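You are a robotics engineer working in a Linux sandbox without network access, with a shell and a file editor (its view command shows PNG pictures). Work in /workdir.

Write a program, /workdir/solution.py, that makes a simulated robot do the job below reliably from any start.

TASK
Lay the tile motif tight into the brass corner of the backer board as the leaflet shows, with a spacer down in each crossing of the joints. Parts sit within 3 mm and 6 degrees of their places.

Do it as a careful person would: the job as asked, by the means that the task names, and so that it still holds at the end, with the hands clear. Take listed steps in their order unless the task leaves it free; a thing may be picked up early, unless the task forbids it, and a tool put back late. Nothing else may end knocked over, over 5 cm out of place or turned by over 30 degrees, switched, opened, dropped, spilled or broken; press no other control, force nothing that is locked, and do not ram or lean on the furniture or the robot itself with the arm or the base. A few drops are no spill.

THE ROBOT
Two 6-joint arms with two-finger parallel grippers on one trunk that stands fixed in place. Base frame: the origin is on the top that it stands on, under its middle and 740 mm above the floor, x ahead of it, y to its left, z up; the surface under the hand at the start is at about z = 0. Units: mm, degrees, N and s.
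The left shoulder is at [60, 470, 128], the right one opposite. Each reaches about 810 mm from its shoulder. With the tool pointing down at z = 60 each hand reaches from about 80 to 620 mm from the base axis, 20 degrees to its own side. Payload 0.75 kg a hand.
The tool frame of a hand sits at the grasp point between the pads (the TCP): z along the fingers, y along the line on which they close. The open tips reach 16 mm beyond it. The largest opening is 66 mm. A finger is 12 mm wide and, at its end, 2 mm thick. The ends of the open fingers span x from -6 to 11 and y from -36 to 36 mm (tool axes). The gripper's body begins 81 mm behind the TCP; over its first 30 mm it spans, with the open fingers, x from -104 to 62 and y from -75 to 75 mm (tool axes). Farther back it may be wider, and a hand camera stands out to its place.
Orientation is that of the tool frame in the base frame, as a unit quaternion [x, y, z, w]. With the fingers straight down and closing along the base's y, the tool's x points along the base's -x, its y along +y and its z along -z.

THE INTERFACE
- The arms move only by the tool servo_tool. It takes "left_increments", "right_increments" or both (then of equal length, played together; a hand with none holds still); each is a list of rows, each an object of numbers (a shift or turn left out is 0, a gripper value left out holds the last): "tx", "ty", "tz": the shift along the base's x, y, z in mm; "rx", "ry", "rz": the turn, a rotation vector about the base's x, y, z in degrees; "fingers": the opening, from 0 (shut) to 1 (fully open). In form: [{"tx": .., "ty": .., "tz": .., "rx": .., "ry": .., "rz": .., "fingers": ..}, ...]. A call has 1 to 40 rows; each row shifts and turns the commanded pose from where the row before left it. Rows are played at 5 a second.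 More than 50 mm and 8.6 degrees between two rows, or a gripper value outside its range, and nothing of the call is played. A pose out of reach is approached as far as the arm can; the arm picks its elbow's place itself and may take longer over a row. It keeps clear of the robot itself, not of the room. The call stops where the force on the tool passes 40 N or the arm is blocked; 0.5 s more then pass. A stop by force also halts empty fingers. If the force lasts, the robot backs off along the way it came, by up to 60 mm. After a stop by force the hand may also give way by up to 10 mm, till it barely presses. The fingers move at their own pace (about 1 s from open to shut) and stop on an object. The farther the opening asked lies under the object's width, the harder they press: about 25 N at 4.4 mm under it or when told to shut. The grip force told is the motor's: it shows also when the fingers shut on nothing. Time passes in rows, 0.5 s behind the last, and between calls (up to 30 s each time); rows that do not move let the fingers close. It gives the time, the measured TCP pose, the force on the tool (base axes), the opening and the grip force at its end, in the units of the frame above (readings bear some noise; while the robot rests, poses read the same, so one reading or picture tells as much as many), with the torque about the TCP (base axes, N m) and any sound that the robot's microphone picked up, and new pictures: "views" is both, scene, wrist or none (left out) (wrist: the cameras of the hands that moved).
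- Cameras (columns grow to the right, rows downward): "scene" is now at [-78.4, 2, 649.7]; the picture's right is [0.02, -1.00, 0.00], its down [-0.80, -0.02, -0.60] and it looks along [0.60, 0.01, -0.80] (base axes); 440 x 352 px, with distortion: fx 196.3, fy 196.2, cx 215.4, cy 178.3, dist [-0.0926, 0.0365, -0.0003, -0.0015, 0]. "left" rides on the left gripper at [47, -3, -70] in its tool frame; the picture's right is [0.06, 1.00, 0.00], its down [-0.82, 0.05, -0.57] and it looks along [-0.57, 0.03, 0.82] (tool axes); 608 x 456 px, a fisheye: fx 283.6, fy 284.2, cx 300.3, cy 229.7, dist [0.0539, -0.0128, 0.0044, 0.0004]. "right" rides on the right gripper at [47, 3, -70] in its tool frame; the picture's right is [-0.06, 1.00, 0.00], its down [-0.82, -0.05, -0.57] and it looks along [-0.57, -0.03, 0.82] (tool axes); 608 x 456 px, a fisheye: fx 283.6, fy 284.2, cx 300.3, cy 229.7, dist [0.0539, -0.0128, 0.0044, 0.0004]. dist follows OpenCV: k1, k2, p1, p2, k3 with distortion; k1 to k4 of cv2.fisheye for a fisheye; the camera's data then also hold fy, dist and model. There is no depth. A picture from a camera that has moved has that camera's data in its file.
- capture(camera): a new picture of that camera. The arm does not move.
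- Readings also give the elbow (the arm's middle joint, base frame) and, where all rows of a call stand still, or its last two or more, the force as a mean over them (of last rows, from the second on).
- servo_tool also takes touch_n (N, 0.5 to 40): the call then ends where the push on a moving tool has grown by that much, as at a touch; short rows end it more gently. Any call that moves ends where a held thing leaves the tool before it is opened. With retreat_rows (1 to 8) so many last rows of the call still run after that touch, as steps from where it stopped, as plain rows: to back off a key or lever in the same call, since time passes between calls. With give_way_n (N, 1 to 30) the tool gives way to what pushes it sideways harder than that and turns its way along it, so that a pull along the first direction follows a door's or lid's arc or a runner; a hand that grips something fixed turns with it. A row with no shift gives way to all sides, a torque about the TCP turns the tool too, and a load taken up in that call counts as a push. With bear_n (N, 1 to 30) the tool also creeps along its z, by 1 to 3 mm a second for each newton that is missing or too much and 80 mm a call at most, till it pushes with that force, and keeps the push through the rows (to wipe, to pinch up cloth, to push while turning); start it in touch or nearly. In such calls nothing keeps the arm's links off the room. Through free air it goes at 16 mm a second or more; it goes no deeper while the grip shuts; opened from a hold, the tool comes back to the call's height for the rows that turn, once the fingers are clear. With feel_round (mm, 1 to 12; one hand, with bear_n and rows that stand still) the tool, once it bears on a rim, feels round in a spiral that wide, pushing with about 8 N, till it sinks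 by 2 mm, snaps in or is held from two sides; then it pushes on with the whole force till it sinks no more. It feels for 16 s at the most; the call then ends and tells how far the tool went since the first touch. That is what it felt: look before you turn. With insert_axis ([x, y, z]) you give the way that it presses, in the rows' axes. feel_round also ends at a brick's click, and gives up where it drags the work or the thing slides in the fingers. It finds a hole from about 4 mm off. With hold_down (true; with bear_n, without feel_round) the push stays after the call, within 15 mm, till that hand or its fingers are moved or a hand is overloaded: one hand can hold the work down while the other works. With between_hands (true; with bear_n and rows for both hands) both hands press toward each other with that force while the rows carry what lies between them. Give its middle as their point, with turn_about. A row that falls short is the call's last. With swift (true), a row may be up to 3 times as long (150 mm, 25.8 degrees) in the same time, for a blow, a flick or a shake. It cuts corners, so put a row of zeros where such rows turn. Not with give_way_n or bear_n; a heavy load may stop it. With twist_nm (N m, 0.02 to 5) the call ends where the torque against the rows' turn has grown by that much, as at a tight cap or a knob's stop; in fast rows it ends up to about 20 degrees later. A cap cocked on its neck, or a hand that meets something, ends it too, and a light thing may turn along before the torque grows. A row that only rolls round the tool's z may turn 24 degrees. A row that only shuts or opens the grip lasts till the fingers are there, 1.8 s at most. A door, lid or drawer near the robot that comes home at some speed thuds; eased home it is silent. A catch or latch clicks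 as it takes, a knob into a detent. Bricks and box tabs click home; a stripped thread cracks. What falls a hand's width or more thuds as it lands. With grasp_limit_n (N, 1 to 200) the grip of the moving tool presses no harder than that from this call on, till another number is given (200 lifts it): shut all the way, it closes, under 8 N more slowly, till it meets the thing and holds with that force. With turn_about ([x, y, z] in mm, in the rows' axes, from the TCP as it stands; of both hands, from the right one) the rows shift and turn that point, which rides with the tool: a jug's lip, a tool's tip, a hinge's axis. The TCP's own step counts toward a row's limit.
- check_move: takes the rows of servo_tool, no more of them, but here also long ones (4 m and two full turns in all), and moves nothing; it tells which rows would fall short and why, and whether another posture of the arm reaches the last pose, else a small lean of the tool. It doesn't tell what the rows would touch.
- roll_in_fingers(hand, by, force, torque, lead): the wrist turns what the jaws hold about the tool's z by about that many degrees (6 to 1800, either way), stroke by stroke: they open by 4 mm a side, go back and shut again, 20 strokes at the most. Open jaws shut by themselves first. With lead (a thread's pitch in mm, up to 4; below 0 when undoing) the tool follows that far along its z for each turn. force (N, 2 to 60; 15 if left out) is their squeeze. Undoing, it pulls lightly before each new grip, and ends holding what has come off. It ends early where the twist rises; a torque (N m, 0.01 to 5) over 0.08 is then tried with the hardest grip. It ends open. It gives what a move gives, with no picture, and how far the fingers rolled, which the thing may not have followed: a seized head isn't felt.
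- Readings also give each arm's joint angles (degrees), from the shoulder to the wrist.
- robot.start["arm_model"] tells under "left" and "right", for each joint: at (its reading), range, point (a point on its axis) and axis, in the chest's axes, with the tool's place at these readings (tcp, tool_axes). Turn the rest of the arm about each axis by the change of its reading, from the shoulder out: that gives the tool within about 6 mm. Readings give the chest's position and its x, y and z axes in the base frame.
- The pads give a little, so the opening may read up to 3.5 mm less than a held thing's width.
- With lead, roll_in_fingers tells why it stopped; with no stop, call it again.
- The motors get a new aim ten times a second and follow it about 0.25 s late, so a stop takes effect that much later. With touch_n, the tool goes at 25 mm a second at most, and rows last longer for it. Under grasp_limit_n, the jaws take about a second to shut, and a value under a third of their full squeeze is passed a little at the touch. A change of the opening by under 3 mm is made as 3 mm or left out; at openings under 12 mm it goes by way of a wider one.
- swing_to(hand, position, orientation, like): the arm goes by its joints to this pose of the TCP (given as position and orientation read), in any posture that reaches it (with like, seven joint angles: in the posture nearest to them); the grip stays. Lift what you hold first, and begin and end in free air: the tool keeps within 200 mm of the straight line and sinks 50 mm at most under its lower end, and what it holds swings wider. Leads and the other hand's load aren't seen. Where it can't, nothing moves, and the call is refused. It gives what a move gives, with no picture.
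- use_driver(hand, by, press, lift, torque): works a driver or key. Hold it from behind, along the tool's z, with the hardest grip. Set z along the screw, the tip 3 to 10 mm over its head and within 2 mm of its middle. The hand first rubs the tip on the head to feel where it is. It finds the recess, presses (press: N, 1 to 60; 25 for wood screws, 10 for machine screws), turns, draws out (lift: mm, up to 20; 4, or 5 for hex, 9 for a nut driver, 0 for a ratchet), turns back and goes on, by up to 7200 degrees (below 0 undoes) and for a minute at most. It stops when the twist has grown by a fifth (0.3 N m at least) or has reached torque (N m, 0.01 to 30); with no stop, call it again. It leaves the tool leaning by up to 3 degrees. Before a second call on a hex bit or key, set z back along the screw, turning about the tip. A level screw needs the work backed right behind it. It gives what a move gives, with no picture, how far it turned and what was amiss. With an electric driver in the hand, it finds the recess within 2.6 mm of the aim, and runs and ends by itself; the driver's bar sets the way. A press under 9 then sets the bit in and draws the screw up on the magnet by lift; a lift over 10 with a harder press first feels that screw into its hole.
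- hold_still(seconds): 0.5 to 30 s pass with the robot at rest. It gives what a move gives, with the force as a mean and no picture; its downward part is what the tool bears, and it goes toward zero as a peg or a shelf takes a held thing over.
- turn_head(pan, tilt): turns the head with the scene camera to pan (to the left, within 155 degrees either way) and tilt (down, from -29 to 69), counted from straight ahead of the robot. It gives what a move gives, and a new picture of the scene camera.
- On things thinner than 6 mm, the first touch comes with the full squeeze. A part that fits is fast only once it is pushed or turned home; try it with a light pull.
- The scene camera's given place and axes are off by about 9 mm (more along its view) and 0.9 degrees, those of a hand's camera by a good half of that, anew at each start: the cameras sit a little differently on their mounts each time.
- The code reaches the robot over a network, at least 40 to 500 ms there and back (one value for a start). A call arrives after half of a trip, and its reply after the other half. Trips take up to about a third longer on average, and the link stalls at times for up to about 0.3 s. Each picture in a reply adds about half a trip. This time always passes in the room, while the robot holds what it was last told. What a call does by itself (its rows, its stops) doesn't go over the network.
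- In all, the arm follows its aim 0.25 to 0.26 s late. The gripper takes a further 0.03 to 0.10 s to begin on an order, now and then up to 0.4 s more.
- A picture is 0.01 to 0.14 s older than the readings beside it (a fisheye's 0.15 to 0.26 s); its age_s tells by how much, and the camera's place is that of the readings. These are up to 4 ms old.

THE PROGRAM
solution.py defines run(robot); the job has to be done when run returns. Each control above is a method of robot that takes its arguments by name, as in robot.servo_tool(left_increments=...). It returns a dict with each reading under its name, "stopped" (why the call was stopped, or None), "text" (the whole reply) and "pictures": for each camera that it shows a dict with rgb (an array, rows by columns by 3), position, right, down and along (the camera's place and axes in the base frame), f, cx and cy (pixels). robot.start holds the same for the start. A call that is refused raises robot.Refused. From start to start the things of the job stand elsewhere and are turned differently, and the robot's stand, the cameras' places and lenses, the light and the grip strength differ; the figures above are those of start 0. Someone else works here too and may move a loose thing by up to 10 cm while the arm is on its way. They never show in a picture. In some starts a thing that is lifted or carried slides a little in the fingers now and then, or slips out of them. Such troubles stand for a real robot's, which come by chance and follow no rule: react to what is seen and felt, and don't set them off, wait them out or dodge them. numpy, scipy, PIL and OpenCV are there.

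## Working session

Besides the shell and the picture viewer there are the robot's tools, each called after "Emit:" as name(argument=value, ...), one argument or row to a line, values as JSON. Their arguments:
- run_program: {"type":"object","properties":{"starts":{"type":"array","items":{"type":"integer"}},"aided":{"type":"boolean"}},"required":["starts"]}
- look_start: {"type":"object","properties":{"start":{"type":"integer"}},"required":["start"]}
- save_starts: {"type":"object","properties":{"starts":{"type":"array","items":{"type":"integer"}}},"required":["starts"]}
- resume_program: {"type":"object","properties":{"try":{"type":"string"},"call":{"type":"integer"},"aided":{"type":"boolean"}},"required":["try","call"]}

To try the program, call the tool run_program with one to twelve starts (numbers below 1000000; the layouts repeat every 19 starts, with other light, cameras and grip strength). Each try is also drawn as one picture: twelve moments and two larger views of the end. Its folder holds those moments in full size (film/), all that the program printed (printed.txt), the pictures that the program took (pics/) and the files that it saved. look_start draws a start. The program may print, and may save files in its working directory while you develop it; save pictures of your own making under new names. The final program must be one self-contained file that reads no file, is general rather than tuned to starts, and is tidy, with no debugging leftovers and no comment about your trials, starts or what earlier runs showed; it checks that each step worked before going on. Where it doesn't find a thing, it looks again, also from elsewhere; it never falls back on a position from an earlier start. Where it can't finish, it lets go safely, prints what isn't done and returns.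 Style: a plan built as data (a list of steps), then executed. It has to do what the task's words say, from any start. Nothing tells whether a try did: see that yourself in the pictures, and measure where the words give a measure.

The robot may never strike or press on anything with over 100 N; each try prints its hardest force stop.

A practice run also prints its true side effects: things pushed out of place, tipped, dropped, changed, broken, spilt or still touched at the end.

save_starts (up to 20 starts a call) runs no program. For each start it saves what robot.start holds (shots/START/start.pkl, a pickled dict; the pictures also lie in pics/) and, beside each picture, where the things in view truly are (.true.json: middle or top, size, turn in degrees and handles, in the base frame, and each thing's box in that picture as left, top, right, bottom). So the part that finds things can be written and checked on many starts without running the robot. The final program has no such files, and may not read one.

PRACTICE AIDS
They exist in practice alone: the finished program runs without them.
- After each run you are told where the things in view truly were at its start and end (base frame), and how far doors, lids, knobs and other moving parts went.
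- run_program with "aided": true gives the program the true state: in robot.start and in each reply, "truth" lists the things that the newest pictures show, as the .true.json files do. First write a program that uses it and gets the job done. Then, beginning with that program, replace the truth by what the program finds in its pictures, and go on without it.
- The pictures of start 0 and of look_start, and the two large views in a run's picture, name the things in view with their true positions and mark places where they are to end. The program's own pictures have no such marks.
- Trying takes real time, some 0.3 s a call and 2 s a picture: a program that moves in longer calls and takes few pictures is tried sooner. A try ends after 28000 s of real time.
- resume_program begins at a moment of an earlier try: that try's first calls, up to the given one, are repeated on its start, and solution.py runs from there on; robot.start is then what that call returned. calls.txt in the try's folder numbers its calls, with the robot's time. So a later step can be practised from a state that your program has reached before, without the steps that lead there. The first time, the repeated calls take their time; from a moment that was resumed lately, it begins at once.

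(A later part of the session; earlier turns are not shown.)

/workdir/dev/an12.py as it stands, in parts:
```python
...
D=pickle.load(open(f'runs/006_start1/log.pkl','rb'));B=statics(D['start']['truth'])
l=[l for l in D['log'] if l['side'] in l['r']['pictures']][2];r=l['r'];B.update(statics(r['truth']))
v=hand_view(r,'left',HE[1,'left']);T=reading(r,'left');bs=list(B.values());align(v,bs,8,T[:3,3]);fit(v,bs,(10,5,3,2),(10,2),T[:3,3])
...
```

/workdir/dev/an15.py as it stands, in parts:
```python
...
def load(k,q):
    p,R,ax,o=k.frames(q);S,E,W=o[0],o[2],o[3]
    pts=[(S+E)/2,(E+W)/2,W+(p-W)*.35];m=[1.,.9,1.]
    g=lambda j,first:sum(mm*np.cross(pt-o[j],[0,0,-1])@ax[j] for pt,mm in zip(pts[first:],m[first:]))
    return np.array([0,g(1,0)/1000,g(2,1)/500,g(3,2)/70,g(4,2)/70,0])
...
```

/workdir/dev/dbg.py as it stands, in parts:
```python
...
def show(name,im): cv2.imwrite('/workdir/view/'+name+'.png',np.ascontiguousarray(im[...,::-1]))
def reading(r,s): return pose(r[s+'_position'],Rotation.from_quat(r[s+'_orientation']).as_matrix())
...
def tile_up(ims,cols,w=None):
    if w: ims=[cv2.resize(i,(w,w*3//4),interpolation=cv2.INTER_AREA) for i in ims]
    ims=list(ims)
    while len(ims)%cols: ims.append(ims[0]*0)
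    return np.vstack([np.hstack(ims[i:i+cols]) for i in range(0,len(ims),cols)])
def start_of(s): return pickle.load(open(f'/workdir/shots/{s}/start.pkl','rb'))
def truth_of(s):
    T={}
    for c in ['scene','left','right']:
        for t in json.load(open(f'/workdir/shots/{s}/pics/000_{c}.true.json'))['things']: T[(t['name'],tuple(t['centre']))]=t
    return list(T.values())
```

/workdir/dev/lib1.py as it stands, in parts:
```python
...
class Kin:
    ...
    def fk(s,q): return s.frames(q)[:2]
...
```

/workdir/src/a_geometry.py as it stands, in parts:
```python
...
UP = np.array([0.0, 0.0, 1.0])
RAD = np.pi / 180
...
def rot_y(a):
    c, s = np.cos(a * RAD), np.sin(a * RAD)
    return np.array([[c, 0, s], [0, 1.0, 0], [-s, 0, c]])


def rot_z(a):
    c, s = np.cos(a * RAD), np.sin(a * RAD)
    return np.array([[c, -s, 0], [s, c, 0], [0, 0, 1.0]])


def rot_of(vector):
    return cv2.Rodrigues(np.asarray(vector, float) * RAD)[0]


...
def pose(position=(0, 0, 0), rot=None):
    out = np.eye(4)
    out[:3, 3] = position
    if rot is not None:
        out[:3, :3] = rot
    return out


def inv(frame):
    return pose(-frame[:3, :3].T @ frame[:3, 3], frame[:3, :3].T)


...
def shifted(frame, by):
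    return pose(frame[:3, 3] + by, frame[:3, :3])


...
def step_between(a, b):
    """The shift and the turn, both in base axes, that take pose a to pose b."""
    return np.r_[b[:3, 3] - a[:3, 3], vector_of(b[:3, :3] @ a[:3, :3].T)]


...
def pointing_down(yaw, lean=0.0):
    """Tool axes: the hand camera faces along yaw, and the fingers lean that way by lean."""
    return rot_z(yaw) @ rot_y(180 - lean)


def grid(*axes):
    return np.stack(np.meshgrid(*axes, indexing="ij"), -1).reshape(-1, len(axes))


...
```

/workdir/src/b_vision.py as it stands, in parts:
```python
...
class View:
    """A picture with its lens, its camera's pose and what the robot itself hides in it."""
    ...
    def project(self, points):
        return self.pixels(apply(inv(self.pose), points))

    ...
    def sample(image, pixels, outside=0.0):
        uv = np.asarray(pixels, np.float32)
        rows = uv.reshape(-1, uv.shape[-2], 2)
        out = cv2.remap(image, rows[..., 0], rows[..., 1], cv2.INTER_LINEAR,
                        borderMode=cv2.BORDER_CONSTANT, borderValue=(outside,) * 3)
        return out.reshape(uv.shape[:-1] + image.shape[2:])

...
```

```bash
cd /workdir; python3 - <<'E' | sed 's/  */ /g'
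exec(open('/workdir/dev/dbg.py').read())
import sys;sys.path.insert(0,'dev');import lib1
D=pickle.load(open(f'runs/006_start1/log.pkl','rb'));side='left';k=lib1.Kin(D['start'],side);prev=None
for l in D['log']:
    if l['side']!=side: continue
    r=l['r'];T=reading(r,side);qj=np.array(r[side+'_joint angles'])[lib1.IDX];C=pose(*k.fk(l['q']))
    if prev is not None: print('dcmd',step_between(prev[0],C).round(1),'d',step_between(prev[1],T),'dqj',(qj-prev[2]).round(1))
    prev=C,T,qj
print(r['text'][:900]); print(r['left_position'],r['left_orientation'])
E
```

```text
dcmd [ 0.00 -0.00 -20.00 0.00 0.00 0.00] d [ 0.60 1.00 -15.30 -0.47 -0.34 -0.07] dqj [-0.10 -0.10 3.20 0.10 -3.50 -0.60]
dcmd [-9.10 -5.90 0.00 -0.00 0.00 -1.20] d [-8.70 -4.90 -2.80 0.14 0.01 -0.93] dqj [ 1.10 0.00 0.60 -0.10 -0.50 0.00]
dcmd [ 9.10 5.90 0.00 0.00 -0.00 1.20] d [ 7.30 5.30 -0.30 -0.03 0.22 0.92] dqj [-1.00 -0.10 0.10 0.10 0.00 0.00]
dcmd [ 9.00 6.00 0.00 -0.00 -0.00 1.20] d [ 9.30 6.90 0.30 0.13 -0.12 1.37] dqj [-1.30 0.00 0.10 0.00 0.00 0.00]
dcmd [-9.00 -6.00 0.00 0.00 0.00 -1.20] d [-7.30 -5.20 0.30 -0.10 0.12 -1.03] dqj [ 1.00 0.00 0.00 0.00 0.00 0.00]
dcmd [ -1.30 1.70 -22.40 2.00 1.50 -0.00] d [-1.20 0.50 -5.10 0.57 0.35 -0.05] dqj [ 0.10 0.50 0.10 0.00 0.10 0.10]
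dcmd [ 1.30 -1.70 22.40 -2.00 -1.50 0.00] d [-0.20 0.00 0.80 0.00 -0.11 -0.00] dqj [ 0.00 -0.10 0.00 0.00 0.00 0.10]
dcmd [ 0.70 -0.90 22.50 -2.00 -1.50 -0.00] d [ 0.90 -1.80 23.20 -2.07 -1.51 -0.05] dqj [ 0.00 -2.60 -0.10 -0.10 0.00 0.00]
dcmd [ -0.70 0.90 -22.50 2.00 1.50 0.00] d [ 0.30 0.10 -0.20 0.01 0.00 0.11] dqj [ 0.00 0.00 0.10 0.00 0.00 0.00]
dcmd [-4.90 6.60 -9.50 1.60 1.20 -0.00] d [-4.00 4.90 -9.90 1.49 1.15 -0.01] dqj [ 0.00 0.40 1.30 0.10 0.20 0.00]
dcmd [ 4.90 -6.60 9.50 -1.60 -1.20 0.00] d [ 2.30 -3.00 3.80 -0.68 -0.46 0.06] dqj [ 0.00 0.10 -1.00 0.00 0.00 0.00]
dcmd [ 4.70 -6.30 9.80 -1.60 -1.20 -0.00] d [ 5.10 -6.70 10.40 -1.73 -1.27 -0.08] dqj [ 0.00 0.00 -2.20 0.00 0.10 0.00]
dcmd [-4.70 6.30 -9.80 1.60 1.20 0.00] d [-2.50 3.20 -5.50 0.80 0.69 -0.07] dqj [ 0.00 0.10 1.10 0.00 0.00 0.00]
dcmd [-8.20 -6.30 1.70 -1.80 2.40 0.30] d [-8.70 -6.10 0.70 -1.68 2.54 0.58] dqj [ 0.00 0.00 0.20 3.00 -0.10 0.10]
dcmd [ 8.20 6.30 -1.70 1.80 -2.40 -0.30] d [ 6.60 6.50 -3.30 1.81 -2.07 -0.38] dqj [ 0.00 0.00 0.30 -2.60 -0.10 -0.10]
dcmd [ 8.30 6.30 -1.20 1.80 -2.40 -0.30] d [ 9.00 6.70 -2.10 1.82 -2.64 -0.37] dqj [ 0.00 0.00 0.10 -3.30 -0.20 0.00]
dcmd [-8.30 -6.30 1.20 -1.80 2.40 0.30] d [-8.00 -5.60 0.80 -1.48 2.18 0.23] dqj [ 0.10 0.00 0.10 2.60 0.00 0.00]
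dcmd [-6.10 8.40 1.40 2.40 1.80 -0.40] d [-7.30 8.00 1.80 2.36 2.19 -0.55] dqj [ 0.00 0.00 -0.10 0.30 3.20 0.00]
dcmd [ 6.10 -8.40 -1.40 -2.40 -1.80 0.40] d [ 5.50 -7.10 -1.50 -2.03 -1.72 0.41] dqj [ 0.00 0.00 0.00 0.00 -2.60 0.00]
dcmd [ 6.20 -8.40 -0.80 -2.40 -1.80 0.40] d [ 7.60 -9.90 -0.80 -2.83 -2.07 0.48] dqj [ 0.00 0.00 0.00 0.00 -3.60 0.00]
dcmd [-6.20 8.40 0.80 2.40 1.80 -0.40] d [-6.70 8.70 0.60 2.49 1.84 -0.45] dqj [ 0.00 0.10 0.00 0.00 3.20 0.00]
dcmd [ 0.00 0.00 0.00 0.50 -0.00 3.00] d [ 0.00 -0.10 0.00 0.58 0.12 2.71] dqj [ 0.00 0.00 0.00 0.00 0.00 2.70]
dcmd [ 0.00 0.00 0.00 -0.50 0.00 -3.00] d [-0.20 -0.30 -0.10 -0.67 -0.01 -2.47] dqj [ 0.00 0.00 0.00 0.10 0.00 -2.60]
dcmd [ 0.00 0.00 0.00 -0.50 0.00 -3.00] d [-0.40 0.80 0.10 -0.14 0.22 -2.98] dqj [ 0.00 0.00 0.00 0.00 0.30 -2.90]
dcmd [ 0.00 0.00 0.00 0.50 0.00 3.00] d [ 0.90 -0.20 -0.30 0.36 -0.34 2.85] dqj [ 0.00 0.00 0.00 -0.10 -0.20 2.80]
time_s: 29.3
left_position: [342.0, 42.2, 93.6]
left_orientation: [-0.002, 0.996, -0.002, -0.085]
left_wrist_force: [-1.8, 2.4, -0.5]
left_moment: [0.03, 0.02, -0.02]
left_opening: 66.0
left_grip_force: 0.1
left_joint angles: [53.5, 38.5, 0.0, 58.3, 8.1, 89.0, 53.1]
left_elbow: [199.2, 282.0, 326.1]
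right_position: [249.1, -331.9, 227.8]
right_orientation: [0.001, 1.0, -0.001, -0.002]
right_wrist_force: [1.3, 2.3, 0.5]
right_moment: [-0.05, -0.03, -0.02]
right_opening: 66.0
right_grip_force: 0.1
right_joint angles: [36.1, -23.5, 0.0, 113.4, 0.1, 90.4, 36.2]
right_elbow: [7.2, -508.1, 427.1]
left joints allow a turn about the tool's z of: [220.0, -120.0]
chest position: [0.1, -0.0, 128.1]
chest axes: [[1.0, 0.0, 0.0], [0.0, 1.0, 0.0], [0.0, 0.0, 1.0]]
head pan, tilt: [-3.1, 52.0]
[342.0, 42.2, 93.6] [-0.002, 0.996, -0.002, -0.085]
```

```bash
cd /workdir; cat > dev/an16.py <<'E'
exec(open('/workdir/dev/dbg.py').read())
ims=[]
for s in range(19):
    d=start_of(s);v=View(d['pictures']['scene']);k=3.2
    xs=np.arange(760,60,-k);ys=np.arange(600,-600,-k);G=grid(xs,ys,[0.]).reshape(len(xs),len(ys),3)
    im=np.clip(v.sample(v.rgb,v.project(G)),0,255).astype('uint8').copy()
    for t in truth_of(s):
        if t['name']=='tile spacer':
            c=(int((600-t['centre'][1])/k),int((760-t['centre'][0])/k));cv2.circle(im,c,6,(255,0,255),1);cv2.putText(im,str(t.get('tilt',0)),(c[0]+6,c[1]),0,.33,(255,0,0),1)
    cv2.putText(im,str(s),(3,14),0,.5,(255,255,0),2);ims.append(im)
show('a',tile_up(ims,5))
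E
python3 dev/an16.py
```

```text
(no output)
```

View /workdir/view/a.png

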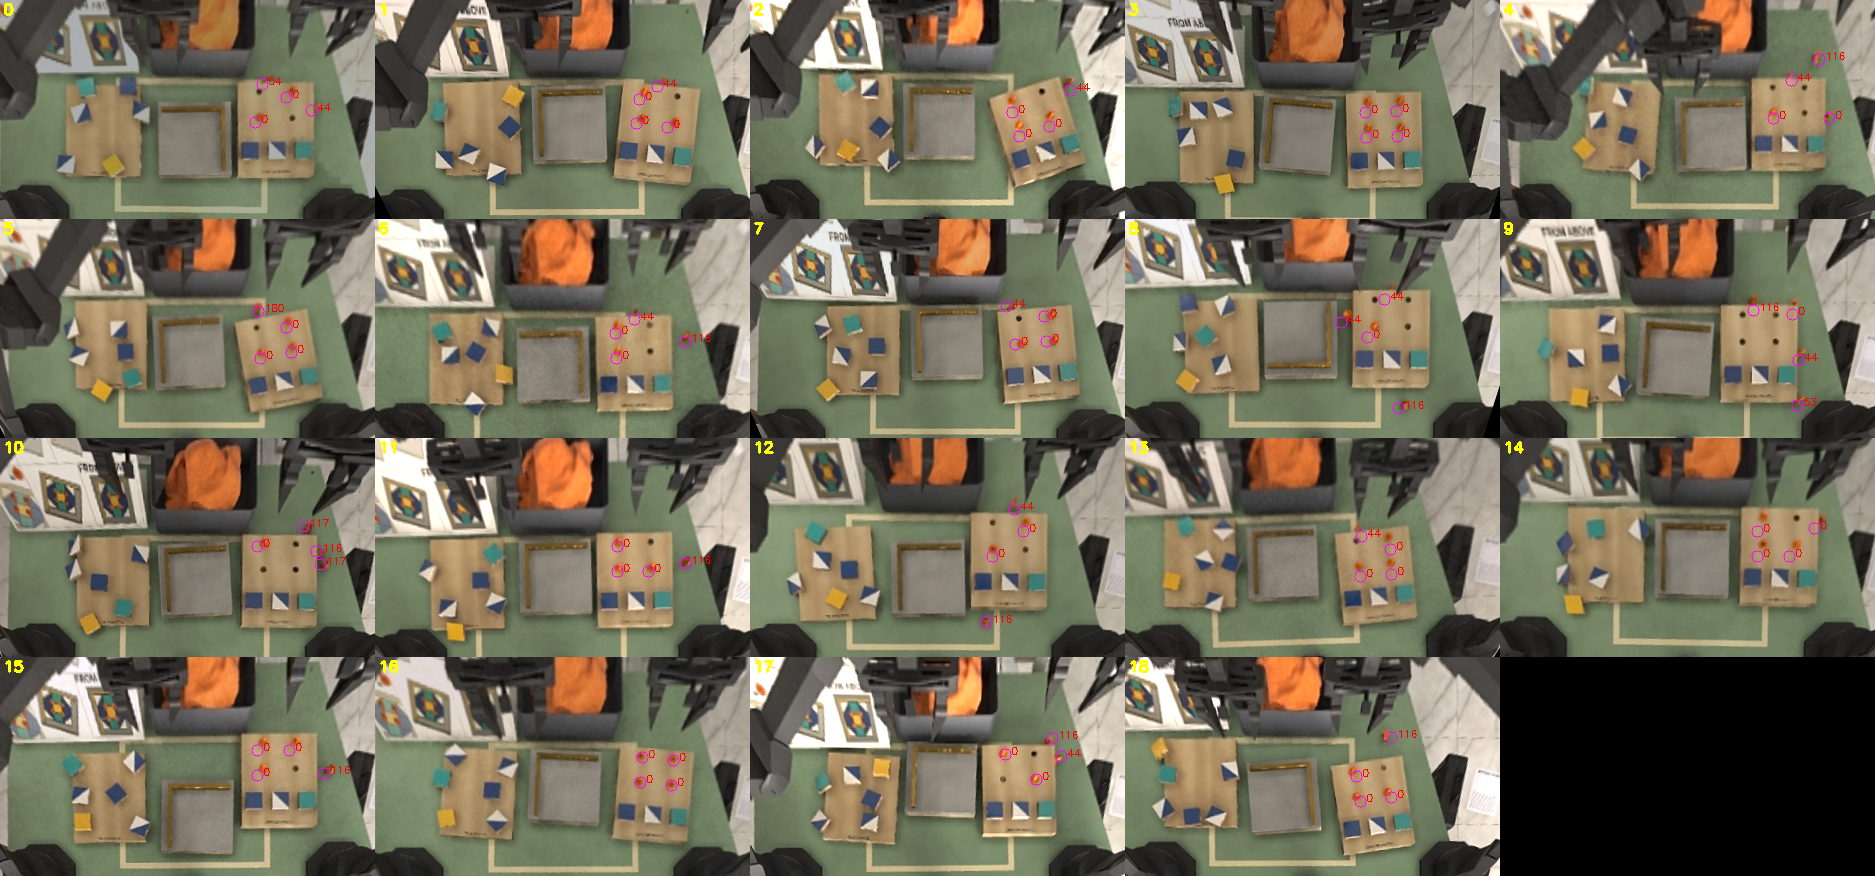

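```bash
cd /workdir
cat > src/d_arm.py <<'E'
# ---------------------------------------------------------------------------------- the arms

JOINTS = [0, 1, 3, 4, 5, 6]
UPPER_ARM_BEND = 11.31
STRAIGHTEST_ELBOW = 36.0


class Trouble(Exception):
    """A step did not work out."""


class Linkage:
    """The geometry of one arm, in closed form."""

    def __init__(self, start, side):
        model = start["arm_model"][side]
        points = np.array(model["point"], float)
        self.sign = 1 if side == "right" else -1
        self.shoulder = points[1] + start["chest position"]
        self.lengths = np.linalg.norm(np.diff([*points[[1, 3, 5]], model["tcp"]], axis=0), axis=1)
        self.limits = np.array(model["range"], float)[JOINTS] + (7, -7)
        self.limits[2, 0] = STRAIGHTEST_ELBOW

    def chain(self, q):
        """The tool's pose, and each joint's axis and a point on it."""
        s, (upper, fore, hand) = self.sign, self.lengths
        waist = rot_z(s * q[0])
        elbow = self.shoulder + waist @ rot_y(q[1] + UPPER_ARM_BEND)[:, 2] * upper
        forearm = waist @ rot_y(q[1] + q[2])
        wrist = elbow + forearm[:, 2] * fore
        rolled = forearm @ rot_z(s * q[3])
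        tool = rolled @ rot_y(q[4]) @ rot_z(s * q[5])
        axes = [s * UP, waist[:, 1], waist[:, 1], s * forearm[:, 2], rolled[:, 1], s * tool[:, 2]]
        return (pose(wrist + tool[:, 2] * hand, tool), np.array(axes),
                np.array([self.shoulder, self.shoulder, elbow, wrist, wrist, wrist]))

    def tool(self, q):
        return self.chain(q)[0]

    def jacobian(self, q):
        tool, axes, points = self.chain(q)
        return np.c_[np.cross(axes, tool[:3, 3] - points) * RAD, axes].T

    def loads(self, q):
        """The weight that each joint bears, about 1 at the most."""
        tool, axes, points = self.chain(q)
        shoulder, _, elbow, wrist = points[:4]
        middles = np.array([shoulder + elbow, elbow + wrist, 1.3 * wrist + 0.7 * tool[:3, 3]]) / 2
        borne = np.array([[0, 0, 0], [1, 0.9, 1], [0, 0.9, 1], [0, 0, 1], [0, 0, 1], [0, 0, 0]])
        lever = borne @ middles - borne.sum(1)[:, None] * points
        return (np.cross(lever, -UP) * axes).sum(1) / (1, 1000, 500, 70, 70, 1)

    def solve(self, frame):
        """The elbow-up joint angles for a pose, with the arm straight if it is too far."""
        s, (upper, fore, hand) = self.sign, self.lengths
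        w = frame[:3, 3] - frame[:3, 2] * hand - self.shoulder
        span = np.clip(np.linalg.norm(w), 50, upper + fore - 0.01)
        bearing = np.arctan2(w[1], w[0]) / RAD
        lift = np.arccos((upper ** 2 + span ** 2 - fore ** 2) / (2 * upper * span))
        q1 = (np.arctan2(np.hypot(w[0], w[1]), w[2]) - lift) / RAD - UPPER_ARM_BEND
        inner = np.arccos((upper ** 2 + fore ** 2 - span ** 2) / (2 * upper * fore)) / RAD
        q2 = 180 - inner + UPPER_ARM_BEND
        m = (rot_z(bearing) @ rot_y(q1 + q2)).T @ frame[:3, :3]
        return np.array([s * bearing, q1, q2, s * np.arctan2(m[1, 2], m[0, 2]) / RAD,
                         np.arccos(np.clip(m[2, 2], -1, 1)) / RAD,
                         s * np.arctan2(m[2, 1], -m[2, 0]) / RAD])

    def allows(self, q):
        return bool(np.all((q > self.limits[:, 0]) & (q < self.limits[:, 1])) and q[4] > 12)


class Servo:
    """Learns how far the joints come to rest from their aim, by friction and by their load."""

    def __init__(self, linkage):
        self.linkage = linkage
        # Shift and turn from the motors' aim to the command; friction; its growth; sag.
        self.terms = np.r_[0, 0, -8.3, 0.9 * linkage.sign, 0.75, 0,
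                           0.12, 0.45, 0.27, 0.12, 0.2, 0.17, 0.9, 0.2, -1.5, -0.5, -0.3, -0.1]
        self.doubt = np.diag(np.r_[1, 1, 1.5, [0.15] * 3, 0.05, 0.15, 0.08, 0.05, 0.06, 0.06,
                                   0.2, 0.1, 0.2, 0.2, 0.3, 0.2] ** 2)

    def rows(self, q, ways):
        load = self.linkage.loads(q)
        return np.c_[np.diag(ways), np.diag(ways * np.abs(load))[:, 1:3], np.diag(load)[:, 1:5]]

    def lag(self, q, ways):
        return self.rows(q, ways) @ self.terms[6:]

    def command(self, aim):
        return shifted(self.linkage.tool(aim), self.terms[:3]) @ pose(rot=rot_of(self.terms[3:6]))

    def aim(self, command):
        return self.linkage.solve(shifted(command, -self.terms[:3]) @ pose(rot=rot_of(-self.terms[3:6])))

    def learn(self, command, q, ways):
        """Takes in where the joints that have just slid, in these ways, came to rest."""
        slid, aim = ways != 0, self.aim(command)
        back = np.linalg.inv(self.linkage.jacobian(aim))
        rows = np.c_[back[:, :3], back[:, 3:] @ command[:3, :3], self.rows(q, ways)][slid]
        miss = (aim - q - self.lag(q, ways))[slid]
        spread = rows @ self.doubt @ rows.T + np.diag(0.2 ** 2 + miss ** 2 / 4)
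        gain = self.doubt @ rows.T @ np.linalg.inv(spread)
        self.terms = self.terms + gain @ miss
        self.doubt = self.doubt - gain @ rows @ self.doubt
E
cat > dev/exp7.py <<'E'
import pickle
LOG=[]
def rd(r,s): return pose(r[s+'_position'],Rotation.from_quat(r[s+'_orientation']).as_matrix())
class A:
    def __init__(s,robot,side):
        s.robot=robot;s.side=side;s.k=Linkage(robot.start,side);s.sv=Servo(s.k);s.cmd=rd(robot.start,side);s.take(robot.start)
    def take(s,r):
        s.r=r;q=np.array(r[s.side+'_joint angles'])[JOINTS];J=s.k.jacobian(q)/np.r_[[.1]*3,[.12]*3][:,None]
        e=step_between(s.k.tool(q),rd(r,s.side))/np.r_[[.1]*3,[.12]*3]
        s.q=q+np.linalg.solve(J.T@J+np.eye(6)/.035**2,J.T@e)
    def go(s,goal,n=None,rest=2,tag='',f=None,mask=None,learn=True,**kw):
        q0=s.q;aim0=s.sv.aim(s.cmd);dq=goal-q0;lever=np.array([9,8,6,3.5,3.5,.6])
        ways=np.sign(dq)*(abs(dq)*lever>.2)
        if mask is not None: ways=ways*mask
        aim=np.where(ways!=0,goal+s.sv.lag(goal,ways),aim0)
        if n is None:
            st=step_between(s.k.tool(q0),s.k.tool(goal));n=int(max(np.linalg.norm(st[:3])/35,abs(dq).max()/10))+1
        rows=[];first=np.where(ways!=0,q0+s.sv.lag(q0,ways),aim0)
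        for i in range(1,n+1):
            c=s.sv.command(first+(aim-first)*i/n);rows.append(dict(zip(('tx','ty','tz','rx','ry','rz'),map(float,step_between(s.cmd,c)))));s.cmd=c
        if f is not None: rows[0]['fingers']=f
        sw=any(np.linalg.norm([r['rx'],r['ry'],r['rz']])>8.5 or np.linalg.norm([r['tx'],r['ty'],r['tz']])>49 for r in rows)
        if sw: kw['swift']=True
        r=s.robot.servo_tool(**{s.side+'_increments':rows+[dict(tx=0)]*rest},**kw);s.take(r)
        if learn: s.sv.learn(s.cmd,s.q,ways*((s.q-q0)*ways>.25))
        LOG.append(dict(side=s.side,tag=tag,q0=q0,goal=goal,q=s.q,aim0=aim0,aim=aim,ways=ways,r=r,n=n,rest=rest,terms=s.sv.terms,cmd=s.cmd))
        if r['stopped'] or 'out of reach' in r['text']: print('STOP',tag,r['stopped'])
def run(robot):
    B=[t for t in robot.start['truth'] if t['name']=='backer board'][0]['centre'];rng=np.random.default_rng(int(B[0]))
    L,R=A(robot,'left'),A(robot,'right');mode={(340,-15):0,(354,-21):1,(306,43):2,(348,-20):3}.get((int(B[0]),int(B[1])),4)
    R.go(R.k.solve(pose((230,-330,200),pointing_down(0))))
    a=L;T=pose((310,20,90),pointing_down(-90,10))
    for p in((250,300,120),(330,100,130),(310,20,120),(310,20,90)): a.go(a.k.solve(pose(p,T[:3,:3])),tag='big',rest=3)
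    for i in range(3): a.go(a.q,tag='rest',n=1,rest=0)
    if mode<3:
        n,rest=[(1,1),(1,4),(3,2)][mode]
        for i in range(10):
            g=a.k.solve(shifted(T,rng.normal(size=3)*4))
            for j in range(4): a.go(g,n=n,rest=rest,tag='it%d'%j)
    if mode==3:
        for j in range(5):
            for k in (1,1,1,1,-1,-1,-1,-1):
                g=a.q.copy();g[j]+=k*[.15,.2,.25,.4,.4][j];a.go(g,n=1,rest=2,tag='one%d'%j,learn=False)
    if mode==4:
        T=pose((B[0],B[1],56),pointing_down(-90,10));g=a.k.solve(T);a.go(g,f=0,rest=4,tag='pre');a.go(g)
        for i in range(16):
            c=shifted(a.cmd,[0,0,-2.5]);a.cmd=c;r=robot.servo_tool(left_increments=[dict(tz=-2.5),dict(tx=0),dict(tx=0)]);a.take(r);LOG.append(dict(tag='press',r=r,q=a.q,cmd=c))
        for i in range(8):
            c=shifted(a.cmd,[0,0,5]);a.cmd=c;r=robot.servo_tool(left_increments=[dict(tz=5),dict(tx=0),dict(tx=0)]);a.take(r);LOG.append(dict(tag='press',r=r,q=a.q,cmd=c))
        for kw in (dict(touch_n=3),dict(bear_n=3)):
            r=robot.servo_tool(left_increments=[dict(tz=-3 if 'touch_n' in kw else 0)]*14,**kw);LOG.append(dict(tag='touch',r=r))
            r=robot.servo_tool(left_increments=[dict(tx=0)]*2);LOG.append(dict(tag='after',r=r))
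            r=robot.servo_tool(left_increments=[dict(tz=10)]*3+[dict(tx=0)]*2);LOG.append(dict(tag='up',r=r))
    pickle.dump(dict(start=robot.start,log=LOG),open('log.pkl','wb'))
E
cat src/a_geometry.py src/d_arm.py dev/exp7.py > solution.py; python3 -c "
exec(open('/workdir/dev/dbg.py').read())
d=start_of(0);k=Linkage(d,'left');print(k.limits.T,k.lengths,k.shoulder);q=np.array(d['left_joint angles'])[JOINTS];print(k.tool(q),k.loads(q),k.solve(k.tool(q)))"
```

```text
[[-168.00  -97.00   36.00 -168.00  -98.00 -168.00]
 [ 168.00   63.00  171.00  168.00  119.00  168.00]] [ 305.86  300.04  199.72] [  59.90  470.00  127.90]
[[ -1.00   0.00  -0.01 350.51]
 [  0.00   1.00   0.01  51.86]
 [  0.01   0.01  -1.00 219.96]
 [  0.00   0.00   0.00   1.00]] [ 0.00  0.95  0.83 -0.00 -0.01  0.00] [ 55.20  35.70  38.20  -0.00 106.90  55.10]
```

Emit:
run_program(
  starts=[2,1,3,16,6,11],
  aided=true,
)

```text
start 2: the program ran to its end; ended at 56 s after 48 calls; force stops 0; side effects: none; picture: runs/007_start2/film.png
truly, at the start (base frame, mm): backer board middle [340.0, -15.0, 18.0], turned -90.0 degrees; corner tile middle [440.0, 200.0, 17.0], turned -90.0 degrees; plain tile middle [457.0, 275.0, 17.0], turned 123.0 degrees; corner tile middle [262.0, 371.0, 14.0], turned -43.0 degrees; plain tile middle [319.0, 168.0, 17.0], turned -132.0 degrees; plain tile middle [248.0, 268.0, 17.0], turned 150.0 degrees; plain tile middle [218.0, -266.0, 29.0], turned -72.0 degrees; corner tile middle [220.0, 143.0, 17.0], turned -51.0 degrees; plain tile middle [266.0, -418.0, 29.0], turned -72.0 degrees; corner tile middle [242.0, -342.0, 29.0], turned 18.0 degrees; tile spacer middle [324.0, -263.0, 29.0], turned -72.0 degrees; tile spacer middle [355.0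, -359.0, 29.0], turned -72.0 degrees; tile spacer middle [401.0, -239.0, 29.0], turned -72.0 degrees; tile spacer middle [472.0, -424.0, 13.0], turned -50.0 degrees; spacer parts board middle [309.0, -321.0, 12.0], turned -72.0 degrees; tile parts board middle [350.0, 245.0, 6.0], turned -90.0 degrees
truly, at the end (base frame, mm): backer board middle [340.0, -15.0, 18.0], turned -90.0 degrees; corner tile middle [440.0, 200.0, 17.0], turned -90.0 degrees; plain tile middle [457.0, 275.0, 17.0], turned 123.0 degrees; corner tile middle [262.0, 371.0, 14.0], turned -43.0 degrees; plain tile middle [319.0, 168.0, 17.0], turned -132.0 degrees; plain tile middle [248.0, 268.0, 17.0], turned 150.0 degrees; plain tile middle [218.0, -266.0, 29.0], turned -72.0 degrees; corner tile middle [220.0, 143.0, 17.0], turned -51.0 degrees; plain tile middle [266.0, -418.0, 29.0], turned -72.0 degrees; corner tile middle [242.0, -342.0, 29.0], turned 18.0 degrees; tile spacer middle [324.0, -263.0, 29.0], turned -72.0 degrees; tile spacer middle [355.0, -359.0, 29.0], turned -72.0 degrees; tile spacer middle [401.0, -239.0, 29.0], turned -72.0 degrees; tile spacer middle [472.0, -424.0, 13.0], turned -50.0 degrees; spacer parts board middle [309.0, -321.0, 12.0], turned -72.0 degrees; tile parts board middle [350.0, 245.0, 6.0], turned -90.0 degrees

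start 1: the program ran to its end; ended at 78 s after 48 calls; force stops 0; side effects: none; picture: runs/007_start1/film.png
truly, at the start (base frame, mm): backer board middle [354.0, -21.0, 18.0], turned -89.0 degrees; corner tile middle [248.0, 354.0, 17.0], turned -2.0 degrees; plain tile middle [395.0, 371.0, 14.0], turned -109.0 degrees; corner tile middle [265.0, 279.0, 17.0], turned 65.0 degrees; plain tile middle [344.0, 157.0, 17.0], turned 137.0 degrees; plain tile middle [437.0, 146.0, 17.0], turned 60.0 degrees; plain tile middle [265.0, -196.0, 29.0], turned -96.0 degrees; corner tile middle [204.0, 198.0, 16.0], turned -107.0 degrees; plain tile middle [248.0, -355.0, 29.0], turned -96.0 degrees; corner tile middle [257.0, -276.0, 29.0], turned -6.0 degrees; tile spacer middle [364.0, -237.0, 29.0], turned -96.0 degrees; tile spacer middle [353.0, -336.0, 29.0], turned -96.0 degrees; tile spacer middle [443.0, -246.0, 29.0], turned -96.0 degrees; tile spacer middle [482.0, -305.0, 13.0], turned 19.0 degrees; spacer parts board middle [326.0, -283.0, 12.0], turned -96.0 degrees; tile parts board middle [348.0, 243.0, 6.0], turned -88.0 degrees
truly, at the end (base frame, mm): backer board middle [354.0, -21.0, 18.0], turned -89.0 degrees; corner tile middle [248.0, 354.0, 17.0], turned -2.0 degrees; plain tile middle [395.0, 371.0, 14.0], turned -109.0 degrees; corner tile middle [265.0, 279.0, 17.0], turned 65.0 degrees; plain tile middle [344.0, 157.0, 17.0], turned 137.0 degrees; plain tile middle [437.0, 146.0, 17.0], turned 60.0 degrees; plain tile middle [265.0, -196.0, 29.0], turned -96.0 degrees; corner tile middle [204.0, 198.0, 16.0], turned -107.0 degrees; plain tile middle [248.0, -355.0, 29.0], turned -96.0 degrees; corner tile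 middle [257.0, -276.0, 29.0], turned -6.0 degrees; tile spacer middle [364.0, -237.0, 29.0], turned -96.0 degrees; tile spacer middle [353.0, -336.0, 29.0], turned -96.0 degrees; tile spacer middle [443.0, -246.0, 29.0], turned -96.0 degrees; tile spacer middle [482.0, -305.0, 13.0], turned 19.0 degrees; spacer parts board middle [326.0, -283.0, 12.0], turned -96.0 degrees; tile parts board middle [348.0, 243.0, 6.0], turned -88.0 degrees

start 3: the program ran to its end; ended at 83 s after 48 calls; force stops 0; side effects: none; picture: runs/007_start3/film.png
truly, at the start (base frame, mm): backer board middle [306.0, 43.0, 18.0], turned -95.0 degrees; corner tile middle [384.0, 272.0, 17.0], turned 21.0 degrees; plain tile middle [389.0, 420.0, 14.0], turned 177.0 degrees; corner tile middle [295.0, 385.0, 17.0], turned 101.0 degrees; plain tile middle [228.0, 233.0, 17.0], turned -102.0 degrees; plain tile middle [153.0, 268.0, 15.0], turned -170.0 degrees; plain tile middle [217.0, -146.0, 29.0], turned -88.0 degrees; corner tile middle [375.0, 347.0, 17.0], turned 2.0 degrees; plain tile middle [222.0, -305.0, 29.0], turned -88.0 degrees; corner tile middle [219.0, -226.0, 29.0], turned 2.0 degrees; tile spacer middle [320.0, -172.0, 29.0], turned -88.0 degrees; tile spacer middle [323.0, -272.0, 29.0], turned -88.0 degrees; tile spacer middle [400.0, -170.0, 29.0], turned -88.0 degrees; tile spacer middle [403.0, -270.0, 29.0], turned -88.0 degrees; spacer parts board middle [289.0, -223.0, 12.0], turned -88.0 degrees; tile parts board middle [300.0, 295.0, 6.0], turned -90.0 degrees
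truly, at the end (base frame, mm): backer board middle [306.0, 43.0, 18.0], turned -95.0 degrees; corner tile middle [384.0, 272.0, 17.0], turned 21.0 degrees; plain tile middle [389.0, 420.0, 14.0], turned 177.0 degrees; corner tile middle [295.0, 385.0, 17.0], turned 101.0 degrees; plain tile middle [228.0, 233.0, 17.0], turned -102.0 degrees; plain tile middle [153.0, 268.0, 15.0], turned -170.0 degrees; plain tile middle [217.0, -146.0, 29.0], turned -88.0 degrees; corner tile middle [375.0, 347.0, 17.0], turned 2.0 degrees; plain tile middle [222.0, -305.0, 29.0], turned -88.0 degrees; corner tile middle [219.0, -226.0, 29.0], turned 2.0 degrees; tile spacer middle [320.0, -172.0, 29.0], turned -88.0 degrees; tile spacer middle [323.0, -272.0, 29.0], turned -88.0 degrees; tile spacer middle [400.0, -170.0, 29.0], turned -88.0 degrees; tile spacer middle [403.0, -270.0, 29.0], turned -88.0 degrees; spacer parts board middle [289.0, -223.0, 12.0], turned -88.0 degrees; orange t-shirt middle [574.0, 9.0, 50.0], its own corners (two of the hem, then the upper outer ends) [[673.0, -34.0, 6.0], [640.0, -16.0, 5.0], [670.0, 49.0, 35.0], [670.0, 34.0, 8.0]], the middle of its top edge [515.0, 30.0, 82.0], 13% lying open

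start 16: the program ran to its end; ended at 74 s after 48 calls; force stops 0; side effects: none; picture: runs/007_start16/film.png
truly, at the start (base frame, mm): backer board middle [348.0, -20.0, 18.0], turned -93.0 degrees; corner tile middle [409.0, 157.0, 17.0], turned 67.0 degrees; plain tile middle [375.0, 363.0, 17.0], turned 81.0 degrees; corner tile middle [447.0, 321.0, 17.0], turned -134.0 degrees; plain tile middle [336.0, 207.0, 17.0], turned -94.0 degrees; plain tile middle [249.0, 348.0, 17.0], turned 8.0 degrees; plain tile middle [260.0, -210.0, 29.0], turned -95.0 degrees; corner tile middle [240.0, 191.0, 17.0], turned -138.0 degrees; plain tile middle [246.0, -370.0, 29.0], turned -95.0 degrees; corner tile middle [253.0, -290.0, 29.0], turned -5.0 degrees; tile spacer middle [359.0, -249.0, 29.0], turned -95.0 degrees; tile spacer middle [350.0, -349.0, 29.0], turned -95.0 degrees; tile spacer middle [439.0, -257.0, 29.0], turned -95.0 degrees; tile spacer middle [430.0, -356.0, 29.0], turned -95.0 degrees; spacer parts board middle [323.0, -296.0, 12.0], turned -95.0 degrees; tile parts board middle [334.0, 252.0, 6.0], turned -94.0 degrees
truly, at the end (base frame, mm): backer board middle [348.0, -20.0, 18.0], turned -93.0 degrees; corner tile middle [409.0, 157.0, 17.0], turned 67.0 degrees; plain tile middle [375.0, 363.0, 17.0], turned 81.0 degrees; corner tile middle [447.0, 321.0, 17.0], turned -134.0 degrees; plain tile middle [336.0, 207.0, 17.0], turned -94.0 degrees; plain tile middle [249.0, 348.0, 17.0], turned 8.0 degrees; plain tile middle [260.0, -210.0, 29.0], turned -95.0 degrees; corner tile middle [240.0, 191.0, 17.0], turned -138.0 degrees; plain tile middle [246.0, -370.0, 29.0], turned -95.0 degrees; corner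 tile middle [253.0, -290.0, 29.0], turned -5.0 degrees; tile spacer middle [359.0, -249.0, 29.0], turned -95.0 degrees; tile spacer middle [350.0, -349.0, 29.0], turned -95.0 degrees; tile spacer middle [439.0, -257.0, 29.0], turned -95.0 degrees; tile spacer middle [430.0, -356.0, 29.0], turned -95.0 degrees; spacer parts board middle [323.0, -296.0, 12.0], turned -95.0 degrees; tile parts board middle [334.0, 252.0, 6.0], turned -94.0 degrees

start 6: the program ran to its end; ended at 57 s after 40 calls; force stops 0; side effects: none; picture: runs/007_start6/film.png
truly, at the start (base frame, mm): backer board middle [278.0, 23.0, 18.0], turned -179.0 degrees; corner tile middle [390.0, 215.0, 17.0], turned 170.0 degrees; plain tile middle [378.0, 366.0, 17.0], turned 25.0 degrees; corner tile middle [305.0, 340.0, 17.0], turned -90.0 degrees; plain tile middle [314.0, 261.0, 17.0], turned 149.0 degrees; plain tile middle [249.0, 175.0, 15.0], turned -89.0 degrees; plain tile middle [211.0, -146.0, 29.0], turned -88.0 degrees; corner tile middle [157.0, 265.0, 16.0], turned -131.0 degrees; plain tile middle [215.0, -306.0, 29.0], turned -88.0 degrees; corner tile middle [213.0, -226.0, 29.0], turned 2.0 degrees; tile spacer middle [314.0, -173.0, 29.0], turned -88.0 degrees; tile spacer middle [369.0, -392.0, 10.0], turned -171.0 degrees; tile spacer middle [394.0, -171.0, 29.0], turned -88.0 degrees; tile spacer middle [440.0, -231.0, 13.0], turned 130.0 degrees; spacer parts board middle [283.0, -224.0, 12.0], turned -88.0 degrees; tile parts board middle [300.0, 295.0, 6.0], turned -90.0 degrees
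truly, at the end (base frame, mm): backer board middle [278.0, 23.0, 18.0], turned -179.0 degrees; corner tile middle [390.0, 215.0, 17.0], turned 170.0 degrees; plain tile middle [378.0, 366.0, 17.0], turned 25.0 degrees; corner tile middle [305.0, 340.0, 17.0], turned -90.0 degrees; plain tile middle [314.0, 261.0, 17.0], turned 149.0 degrees; plain tile middle [249.0, 175.0, 15.0], turned -89.0 degrees; plain tile middle [211.0, -146.0, 29.0], turned -88.0 degrees; corner tile middle [157.0, 265.0, 16.0], turned -131.0 degrees; plain tile middle [215.0, -306.0, 29.0], turned -88.0 degrees; corner tile middle [213.0, -226.0, 29.0], turned 2.0 degrees; tile spacer middle [314.0, -173.0, 29.0], turned -88.0 degrees; tile spacer middle [369.0, -392.0, 10.0], turned -171.0 degrees; tile spacer middle [394.0, -171.0, 29.0], turned -88.0 degrees; tile spacer middle [440.0, -231.0, 13.0], turned 130.0 degrees; spacer parts board middle [283.0, -224.0, 12.0], turned -88.0 degrees; tile parts board middle [300.0, 295.0, 6.0], turned -90.0 degrees

start 11: the program ran to its end; ended at 65 s after 40 calls; force stops 0; side effects: none; picture: runs/007_start11/film.png
truly, at the start (base frame, mm): backer board middle [314.0, 18.0, 18.0], turned -89.0 degrees; corner tile middle [221.0, 352.0, 17.0], turned 83.0 degrees; plain tile middle [386.0, 209.0, 17.0], turned -55.0 degrees; corner tile middle [342.0, 415.0, 16.0], turned 53.0 degrees; plain tile middle [305.0, 250.0, 17.0], turned -90.0 degrees; plain tile middle [150.0, 332.0, 14.0], turned -96.0 degrees; plain tile middle [230.0, -145.0, 29.0], turned -90.0 degrees; corner tile middle [234.0, 203.0, 17.0], turned -115.0 degrees; plain tile middle [230.0, -305.0, 29.0], turned -90.0 degrees; corner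 tile middle [230.0, -225.0, 29.0], turned 0.0 degrees; tile spacer middle [332.0, -175.0, 29.0], turned -90.0 degrees; tile spacer middle [332.0, -275.0, 29.0], turned -90.0 degrees; tile spacer middle [412.0, -175.0, 29.0], turned -90.0 degrees; tile spacer middle [358.0, -392.0, 10.0], turned -176.0 degrees; spacer parts board middle [300.0, -225.0, 12.0], turned -90.0 degrees; tile parts board middle [300.0, 295.0, 6.0], turned -90.0 degrees
truly, at the end (base frame, mm): backer board middle [314.0, 18.0, 18.0], turned -89.0 degrees; corner tile middle [221.0, 352.0, 17.0], turned 83.0 degrees; plain tile middle [386.0, 209.0, 17.0], turned -55.0 degrees; corner tile middle [342.0, 415.0, 16.0], turned 53.0 degrees; plain tile middle [305.0, 250.0, 17.0], turned -90.0 degrees; plain tile middle [150.0, 332.0, 14.0], turned -96.0 degrees; plain tile middle [230.0, -145.0, 29.0], turned -90.0 degrees; corner tile middle [234.0, 203.0, 17.0], turned -115.0 degrees; plain tile middle [230.0, -305.0, 29.0], turned -90.0 degrees; corner tile middle [230.0, -225.0, 29.0], turned 0.0 degrees; tile spacer middle [332.0, -175.0, 29.0], turned -90.0 degrees; tile spacer middle [332.0, -275.0, 29.0], turned -90.0 degrees; tile spacer middle [412.0, -175.0, 29.0], turned -90.0 degrees; tile spacer middle [358.0, -392.0, 10.0], turned -176.0 degrees; spacer parts board middle [300.0, -225.0, 12.0], turned -90.0 degrees; orange t-shirt middle [574.0, 9.0, 50.0], its own corners (two of the hem, then the upper outer ends) [[673.0, -34.0, 6.0], [640.0, -16.0, 5.0], [670.0, 49.0, 35.0], [670.0, 34.0, 8.0]], the middle of its top edge [515.0, 30.0, 82.0], 13% lying open
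```

```bash
cd /workdir; cat > dev/an17.py <<'E'
exec(open('/workdir/dev/dbg.py').read())
for s in(2,1,3):
    D=pickle.load(open(f'runs/007_start{s}/log.pkl','rb'));k=Linkage(D['start'],'left');E={}
    for l in D['log']:
        if l['side']=='left':E.setdefault(l['tag'],[]).append(step_between(k.tool(l['goal']),k.tool(l['q']))[:3])
    print(s,'big',np.round(E['big'],1).tolist(),'rest',np.round(E['rest'],1).tolist())
    for j in range(4):print('  it',j,np.sqrt((np.array(E['it%d'%j])**2).mean(0)),np.linalg.norm(E['it%d'%j],axis=1).round(1))
    print('  joint',np.sqrt(np.mean([(l['q']-l['goal'])**2 for l in D['log'] if l['tag'][:2]=='it'],0)),D['log'][-1]['terms'])
D=pickle.load(open(f'runs/007_start16/log.pkl','rb'))
for j in range(5):
    L=[l for l in D['log'] if l['tag']=='one%d'%j];print(j,'daim',np.array([(l['aim']-l['aim0'])[j] for l in L]),'dq',np.array([(l['q']-l['q0'])[j] for l in L]),'others',np.max([abs(l['q']-l['q0']) for l in L],0))
for s in(6,11):
  D=pickle.load(open(f'runs/007_start{s}/log.pkl','rb'))
  for l in D['log']:
    if l['tag'] in('press','touch','after','up') and (s==6 or l['tag']!='press'):print(l['tag'],l.get('cmd',np.zeros((4,4)))[2,3].round(1),l['r']['left_position'],l['r']['left_wrist_force'],l['r']['stopped'],l['r']['time_s'])
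E
python3 dev/an17.py | sed 's/  */ /g'
```

```text
2 big [[-0.6, 1.1, 2.8], [0.9, 1.7, -0.7], [-0.7, 1.8, 0.1], [-0.8, 0.4, 1.3]] rest [[-0.1, 0.2, -0.3], [-0.2, 0.0, -0.5], [-0.1, 0.0, -0.3]]
 it 0 [ 0.95 1.00 0.89] [ 1.70 1.40 1.80 0.70 0.90 1.20 1.10 2.00 2.40 2.20]
 it 1 [ 0.61 0.58 0.71] [ 1.70 0.80 0.50 1.60 0.50 0.80 1.10 1.10 1.40 0.90]
 it 2 [ 0.60 0.63 0.90] [ 2.10 1.50 0.80 1.80 0.50 1.50 0.80 1.00 0.70 0.70]
 it 3 [ 0.57 0.81 1.29] [ 0.80 1.20 2.50 1.50 0.90 1.60 3.40 0.90 0.40 0.50]
 joint [ 0.07 0.13 0.27 0.11 0.20 0.19] [ -0.15 -0.78 -11.04 -1.17 0.71 -0.07 0.14 0.41 0.28 0.09 0.16 0.17 0.87 0.21 -1.41 -0.59 -0.25 -0.14]
1 big [[0.3, 1.3, 1.1], [1.0, 1.2, 1.5], [-2.2, 0.5, 2.0], [-1.4, 2.1, 0.6]] rest [[-0.0, 0.1, -0.3], [-0.1, 0.2, -0.3], [0.0, 0.2, -0.2]]
 it 0 [ 1.72 1.23 1.86] [ 4.80 3.40 2.10 2.80 3.00 2.50 1.60 1.40 3.20 2.00]
 it 1 [ 1.66 1.06 1.16] [ 2.90 3.00 2.00 2.40 2.70 2.30 1.70 1.60 2.20 1.40]
 it 2 [ 1.42 1.06 0.77] [ 2.50 2.80 1.80 2.20 2.40 1.20 1.50 0.90 1.80 1.10]
 it 3 [ 1.26 1.01 0.82] [ 2.40 2.50 1.70 2.00 2.30 1.40 1.80 0.90 1.40 0.90]
 joint [ 0.15 0.31 0.46 0.15 0.22 0.30] [ -0.14 -0.99 -10.83 -1.17 0.74 -0.02 0.14 0.45 0.21 0.10 0.15 0.20 0.75 0.11 -1.30 -0.61 -0.23 -0.15]
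3 big [[-0.1, 1.0, -0.0], [-0.6, 0.5, -0.2], [-1.1, 1.4, -0.5], [-0.0, 1.1, -0.7]] rest [[0.1, 0.1, -0.4], [-0.3, -0.1, -0.5], [-0.0, 0.1, -0.3]]
 it 0 [ 0.67 0.92 0.89] [ 1.20 0.60 1.20 1.80 0.90 1.20 1.30 1.70 2.10 1.70]
 it 1 [ 0.58 0.61 0.90] [ 0.50 1.00 1.00 1.00 0.60 0.50 1.90 1.50 1.90 1.40]
 it 2 [ 0.55 0.36 1.02] [ 2.00 1.00 0.90 1.40 0.90 0.60 0.80 1.90 1.00 0.80]
 it 3 [ 0.37 0.51 0.87] [ 0.80 1.10 1.20 0.40 0.80 0.40 1.70 1.40 0.40 1.50]
 joint [ 0.07 0.14 0.20 0.15 0.22 0.14] [-0.03 -0.36 -9.04 -0.93 0.65 0.05 0.10 0.44 0.21 0.10 0.14 0.14 0.88 0.12 -1.59 -0.57 -0.33 -0.10]
0 daim [ 0.17 0.17 0.09 0.16 -0.24 -0.01 -0.00 0.02] dq [ 0.17 0.09 0.16 0.28 -0.01 -0.00 0.02 -0.01] others [ 0.28 0.11 0.09 0.08 0.05 0.10]
1 daim [ 0.66 0.30 0.40 0.38 -2.47 -0.23 -0.25 -0.20] dq [ 0.31 0.40 0.38 0.39 -0.24 -0.25 -0.20 -0.26] others [ 0.07 0.40 0.05 0.30 0.30 0.30]
2 daim [ 0.46 0.01 0.10 0.35 -0.95 -0.30 -0.73 -0.49] dq [ 0.01 0.10 0.35 0.44 -0.30 -0.73 -0.49 -0.48] others [ 0.07 0.07 0.73 0.21 0.41 0.20]
3 daim [ 0.72 0.20 0.20 0.51 -0.55 -0.39 -0.30 -0.31] dq [ 0.20 0.20 0.51 0.49 -0.39 -0.30 -0.31 -0.21] others [ 0.03 0.08 0.32 0.51 0.58 0.10]
4 daim [ 0.57 0.81 0.64 0.25 -0.69 0.02 0.00 -0.03] dq [ 0.80 0.64 0.25 0.51 0.02 0.00 -0.03 -0.09] others [ 0.01 0.08 0.08 0.30 0.80 0.09]
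press 50.1 [277.2, 23.4, 54.4] [-2.0, 4.8, 1.3] None 18.5
press 47.6 [277.6, 22.8, 52.9] [-0.8, 2.8, 1.5] None 19.7
press 45.1 [278.3, 21.7, 52.1] [1.0, 0.7, 2.5] None 20.9
press 42.6 [278.5, 20.8, 50.0] [0.7, -1.1, 3.6] None 22.1
press 40.1 [278.5, 20.9, 47.3] [0.4, -1.3, 2.7] None 23.4
press 37.6 [278.5, 20.7, 45.0] [2.0, -1.2, 2.1] None 24.6
press 35.1 [278.7, 20.8, 43.7] [-0.8, 2.9, 9.2] None 26.0
press 32.6 [278.8, 20.4, 43.7] [1.0, -1.7, 14.2] None 27.3
press 30.1 [279.0, 20.1, 43.9] [-0.1, -1.0, 17.5] None 28.5
press 27.6 [279.0, 20.1, 43.9] [0.1, 0.6, 19.1] None 29.7
press 25.1 [279.3, 19.0, 43.8] [-0.7, 2.0, 19.7] None 30.9
press 22.6 [279.5, 18.5, 43.8] [-1.1, 2.6, 21.8] None 32.2
press 20.1 [279.9, 17.7, 43.9] [-1.4, 3.8, 24.0] None 33.4
press 17.6 [279.9, 17.6, 43.9] [-1.3, 3.2, 26.6] None 34.6
press 15.1 [280.4, 17.0, 44.0] [-2.2, 5.5, 28.4] None 35.9
press 12.6 [280.7, 16.1, 43.9] [-3.5, 6.9, 28.3] None 37.1
press 17.6 [280.7, 16.1, 43.9] [-2.6, 6.2, 22.5] None 38.3
press 22.6 [280.7, 16.1, 43.9] [-0.7, 2.9, 12.6] None 39.5
press 27.6 [280.2, 16.8, 44.1] [-0.8, 1.1, 9.6] None 40.8
press 32.6 [278.9, 19.4, 44.0] [-1.4, 2.2, 5.0] None 42.0
press 37.6 [277.9, 21.0, 43.9] [-1.9, 2.5, 3.2] None 43.2
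press 42.6 [277.1, 23.0, 43.8] [-0.9, 3.1, 0.8] None 44.5
press 47.6 [276.3, 24.4, 45.2] [-2.9, 5.4, -1.8] None 45.7
press 52.6 [276.3, 24.5, 47.5] [-2.6, 5.3, -1.9] None 46.9
touch 0.0 [277.0, 23.0, 47.5] [-3.4, 5.7, -1.0] stopped in row 5 (left hand): the force on the tool changed by as much as was asked; the commanded pose now lies on the row's line, as far along as the tool got 48.6
after 0.0 [277.0, 22.8, 47.6] [-1.2, 2.3, -1.2] None 49.6
up 0.0 [275.2, 24.7, 62.5] [-1.1, 0.6, -4.2] None 51.3
touch 0.0 [279.6, 15.2, 58.1] [1.4, -1.7, 2.8] None 54.7
after 0.0 [279.6, 15.7, 57.4] [1.3, -1.3, 2.9] None 55.8
up 0.0 [276.0, 21.1, 64.0] [-0.5, 1.0, -4.8] None 57.4
touch 0.0 [314.0, 18.1, 57.3] [-0.4, 1.0, -0.9] stopped in row 3 (left hand): the force on the tool changed by as much as was asked; the commanded pose now lies on the row's line, as far along as the tool got 54.7
after 0.0 [314.0, 18.2, 57.3] [-0.9, 0.8, -1.8] None 55.9
up 0.0 [312.9, 19.5, 70.2] [0.0, 0.4, -3.6] None 57.8
touch 0.0 [316.2, 10.7, 63.2] [0.7, -0.7, 2.3] None 61.5
after 0.0 [316.0, 10.9, 62.3] [0.2, -0.3, 2.6] None 62.7
up 0.0 [313.7, 13.5, 72.8] [-0.6, 2.2, -2.8] None 64.5
```

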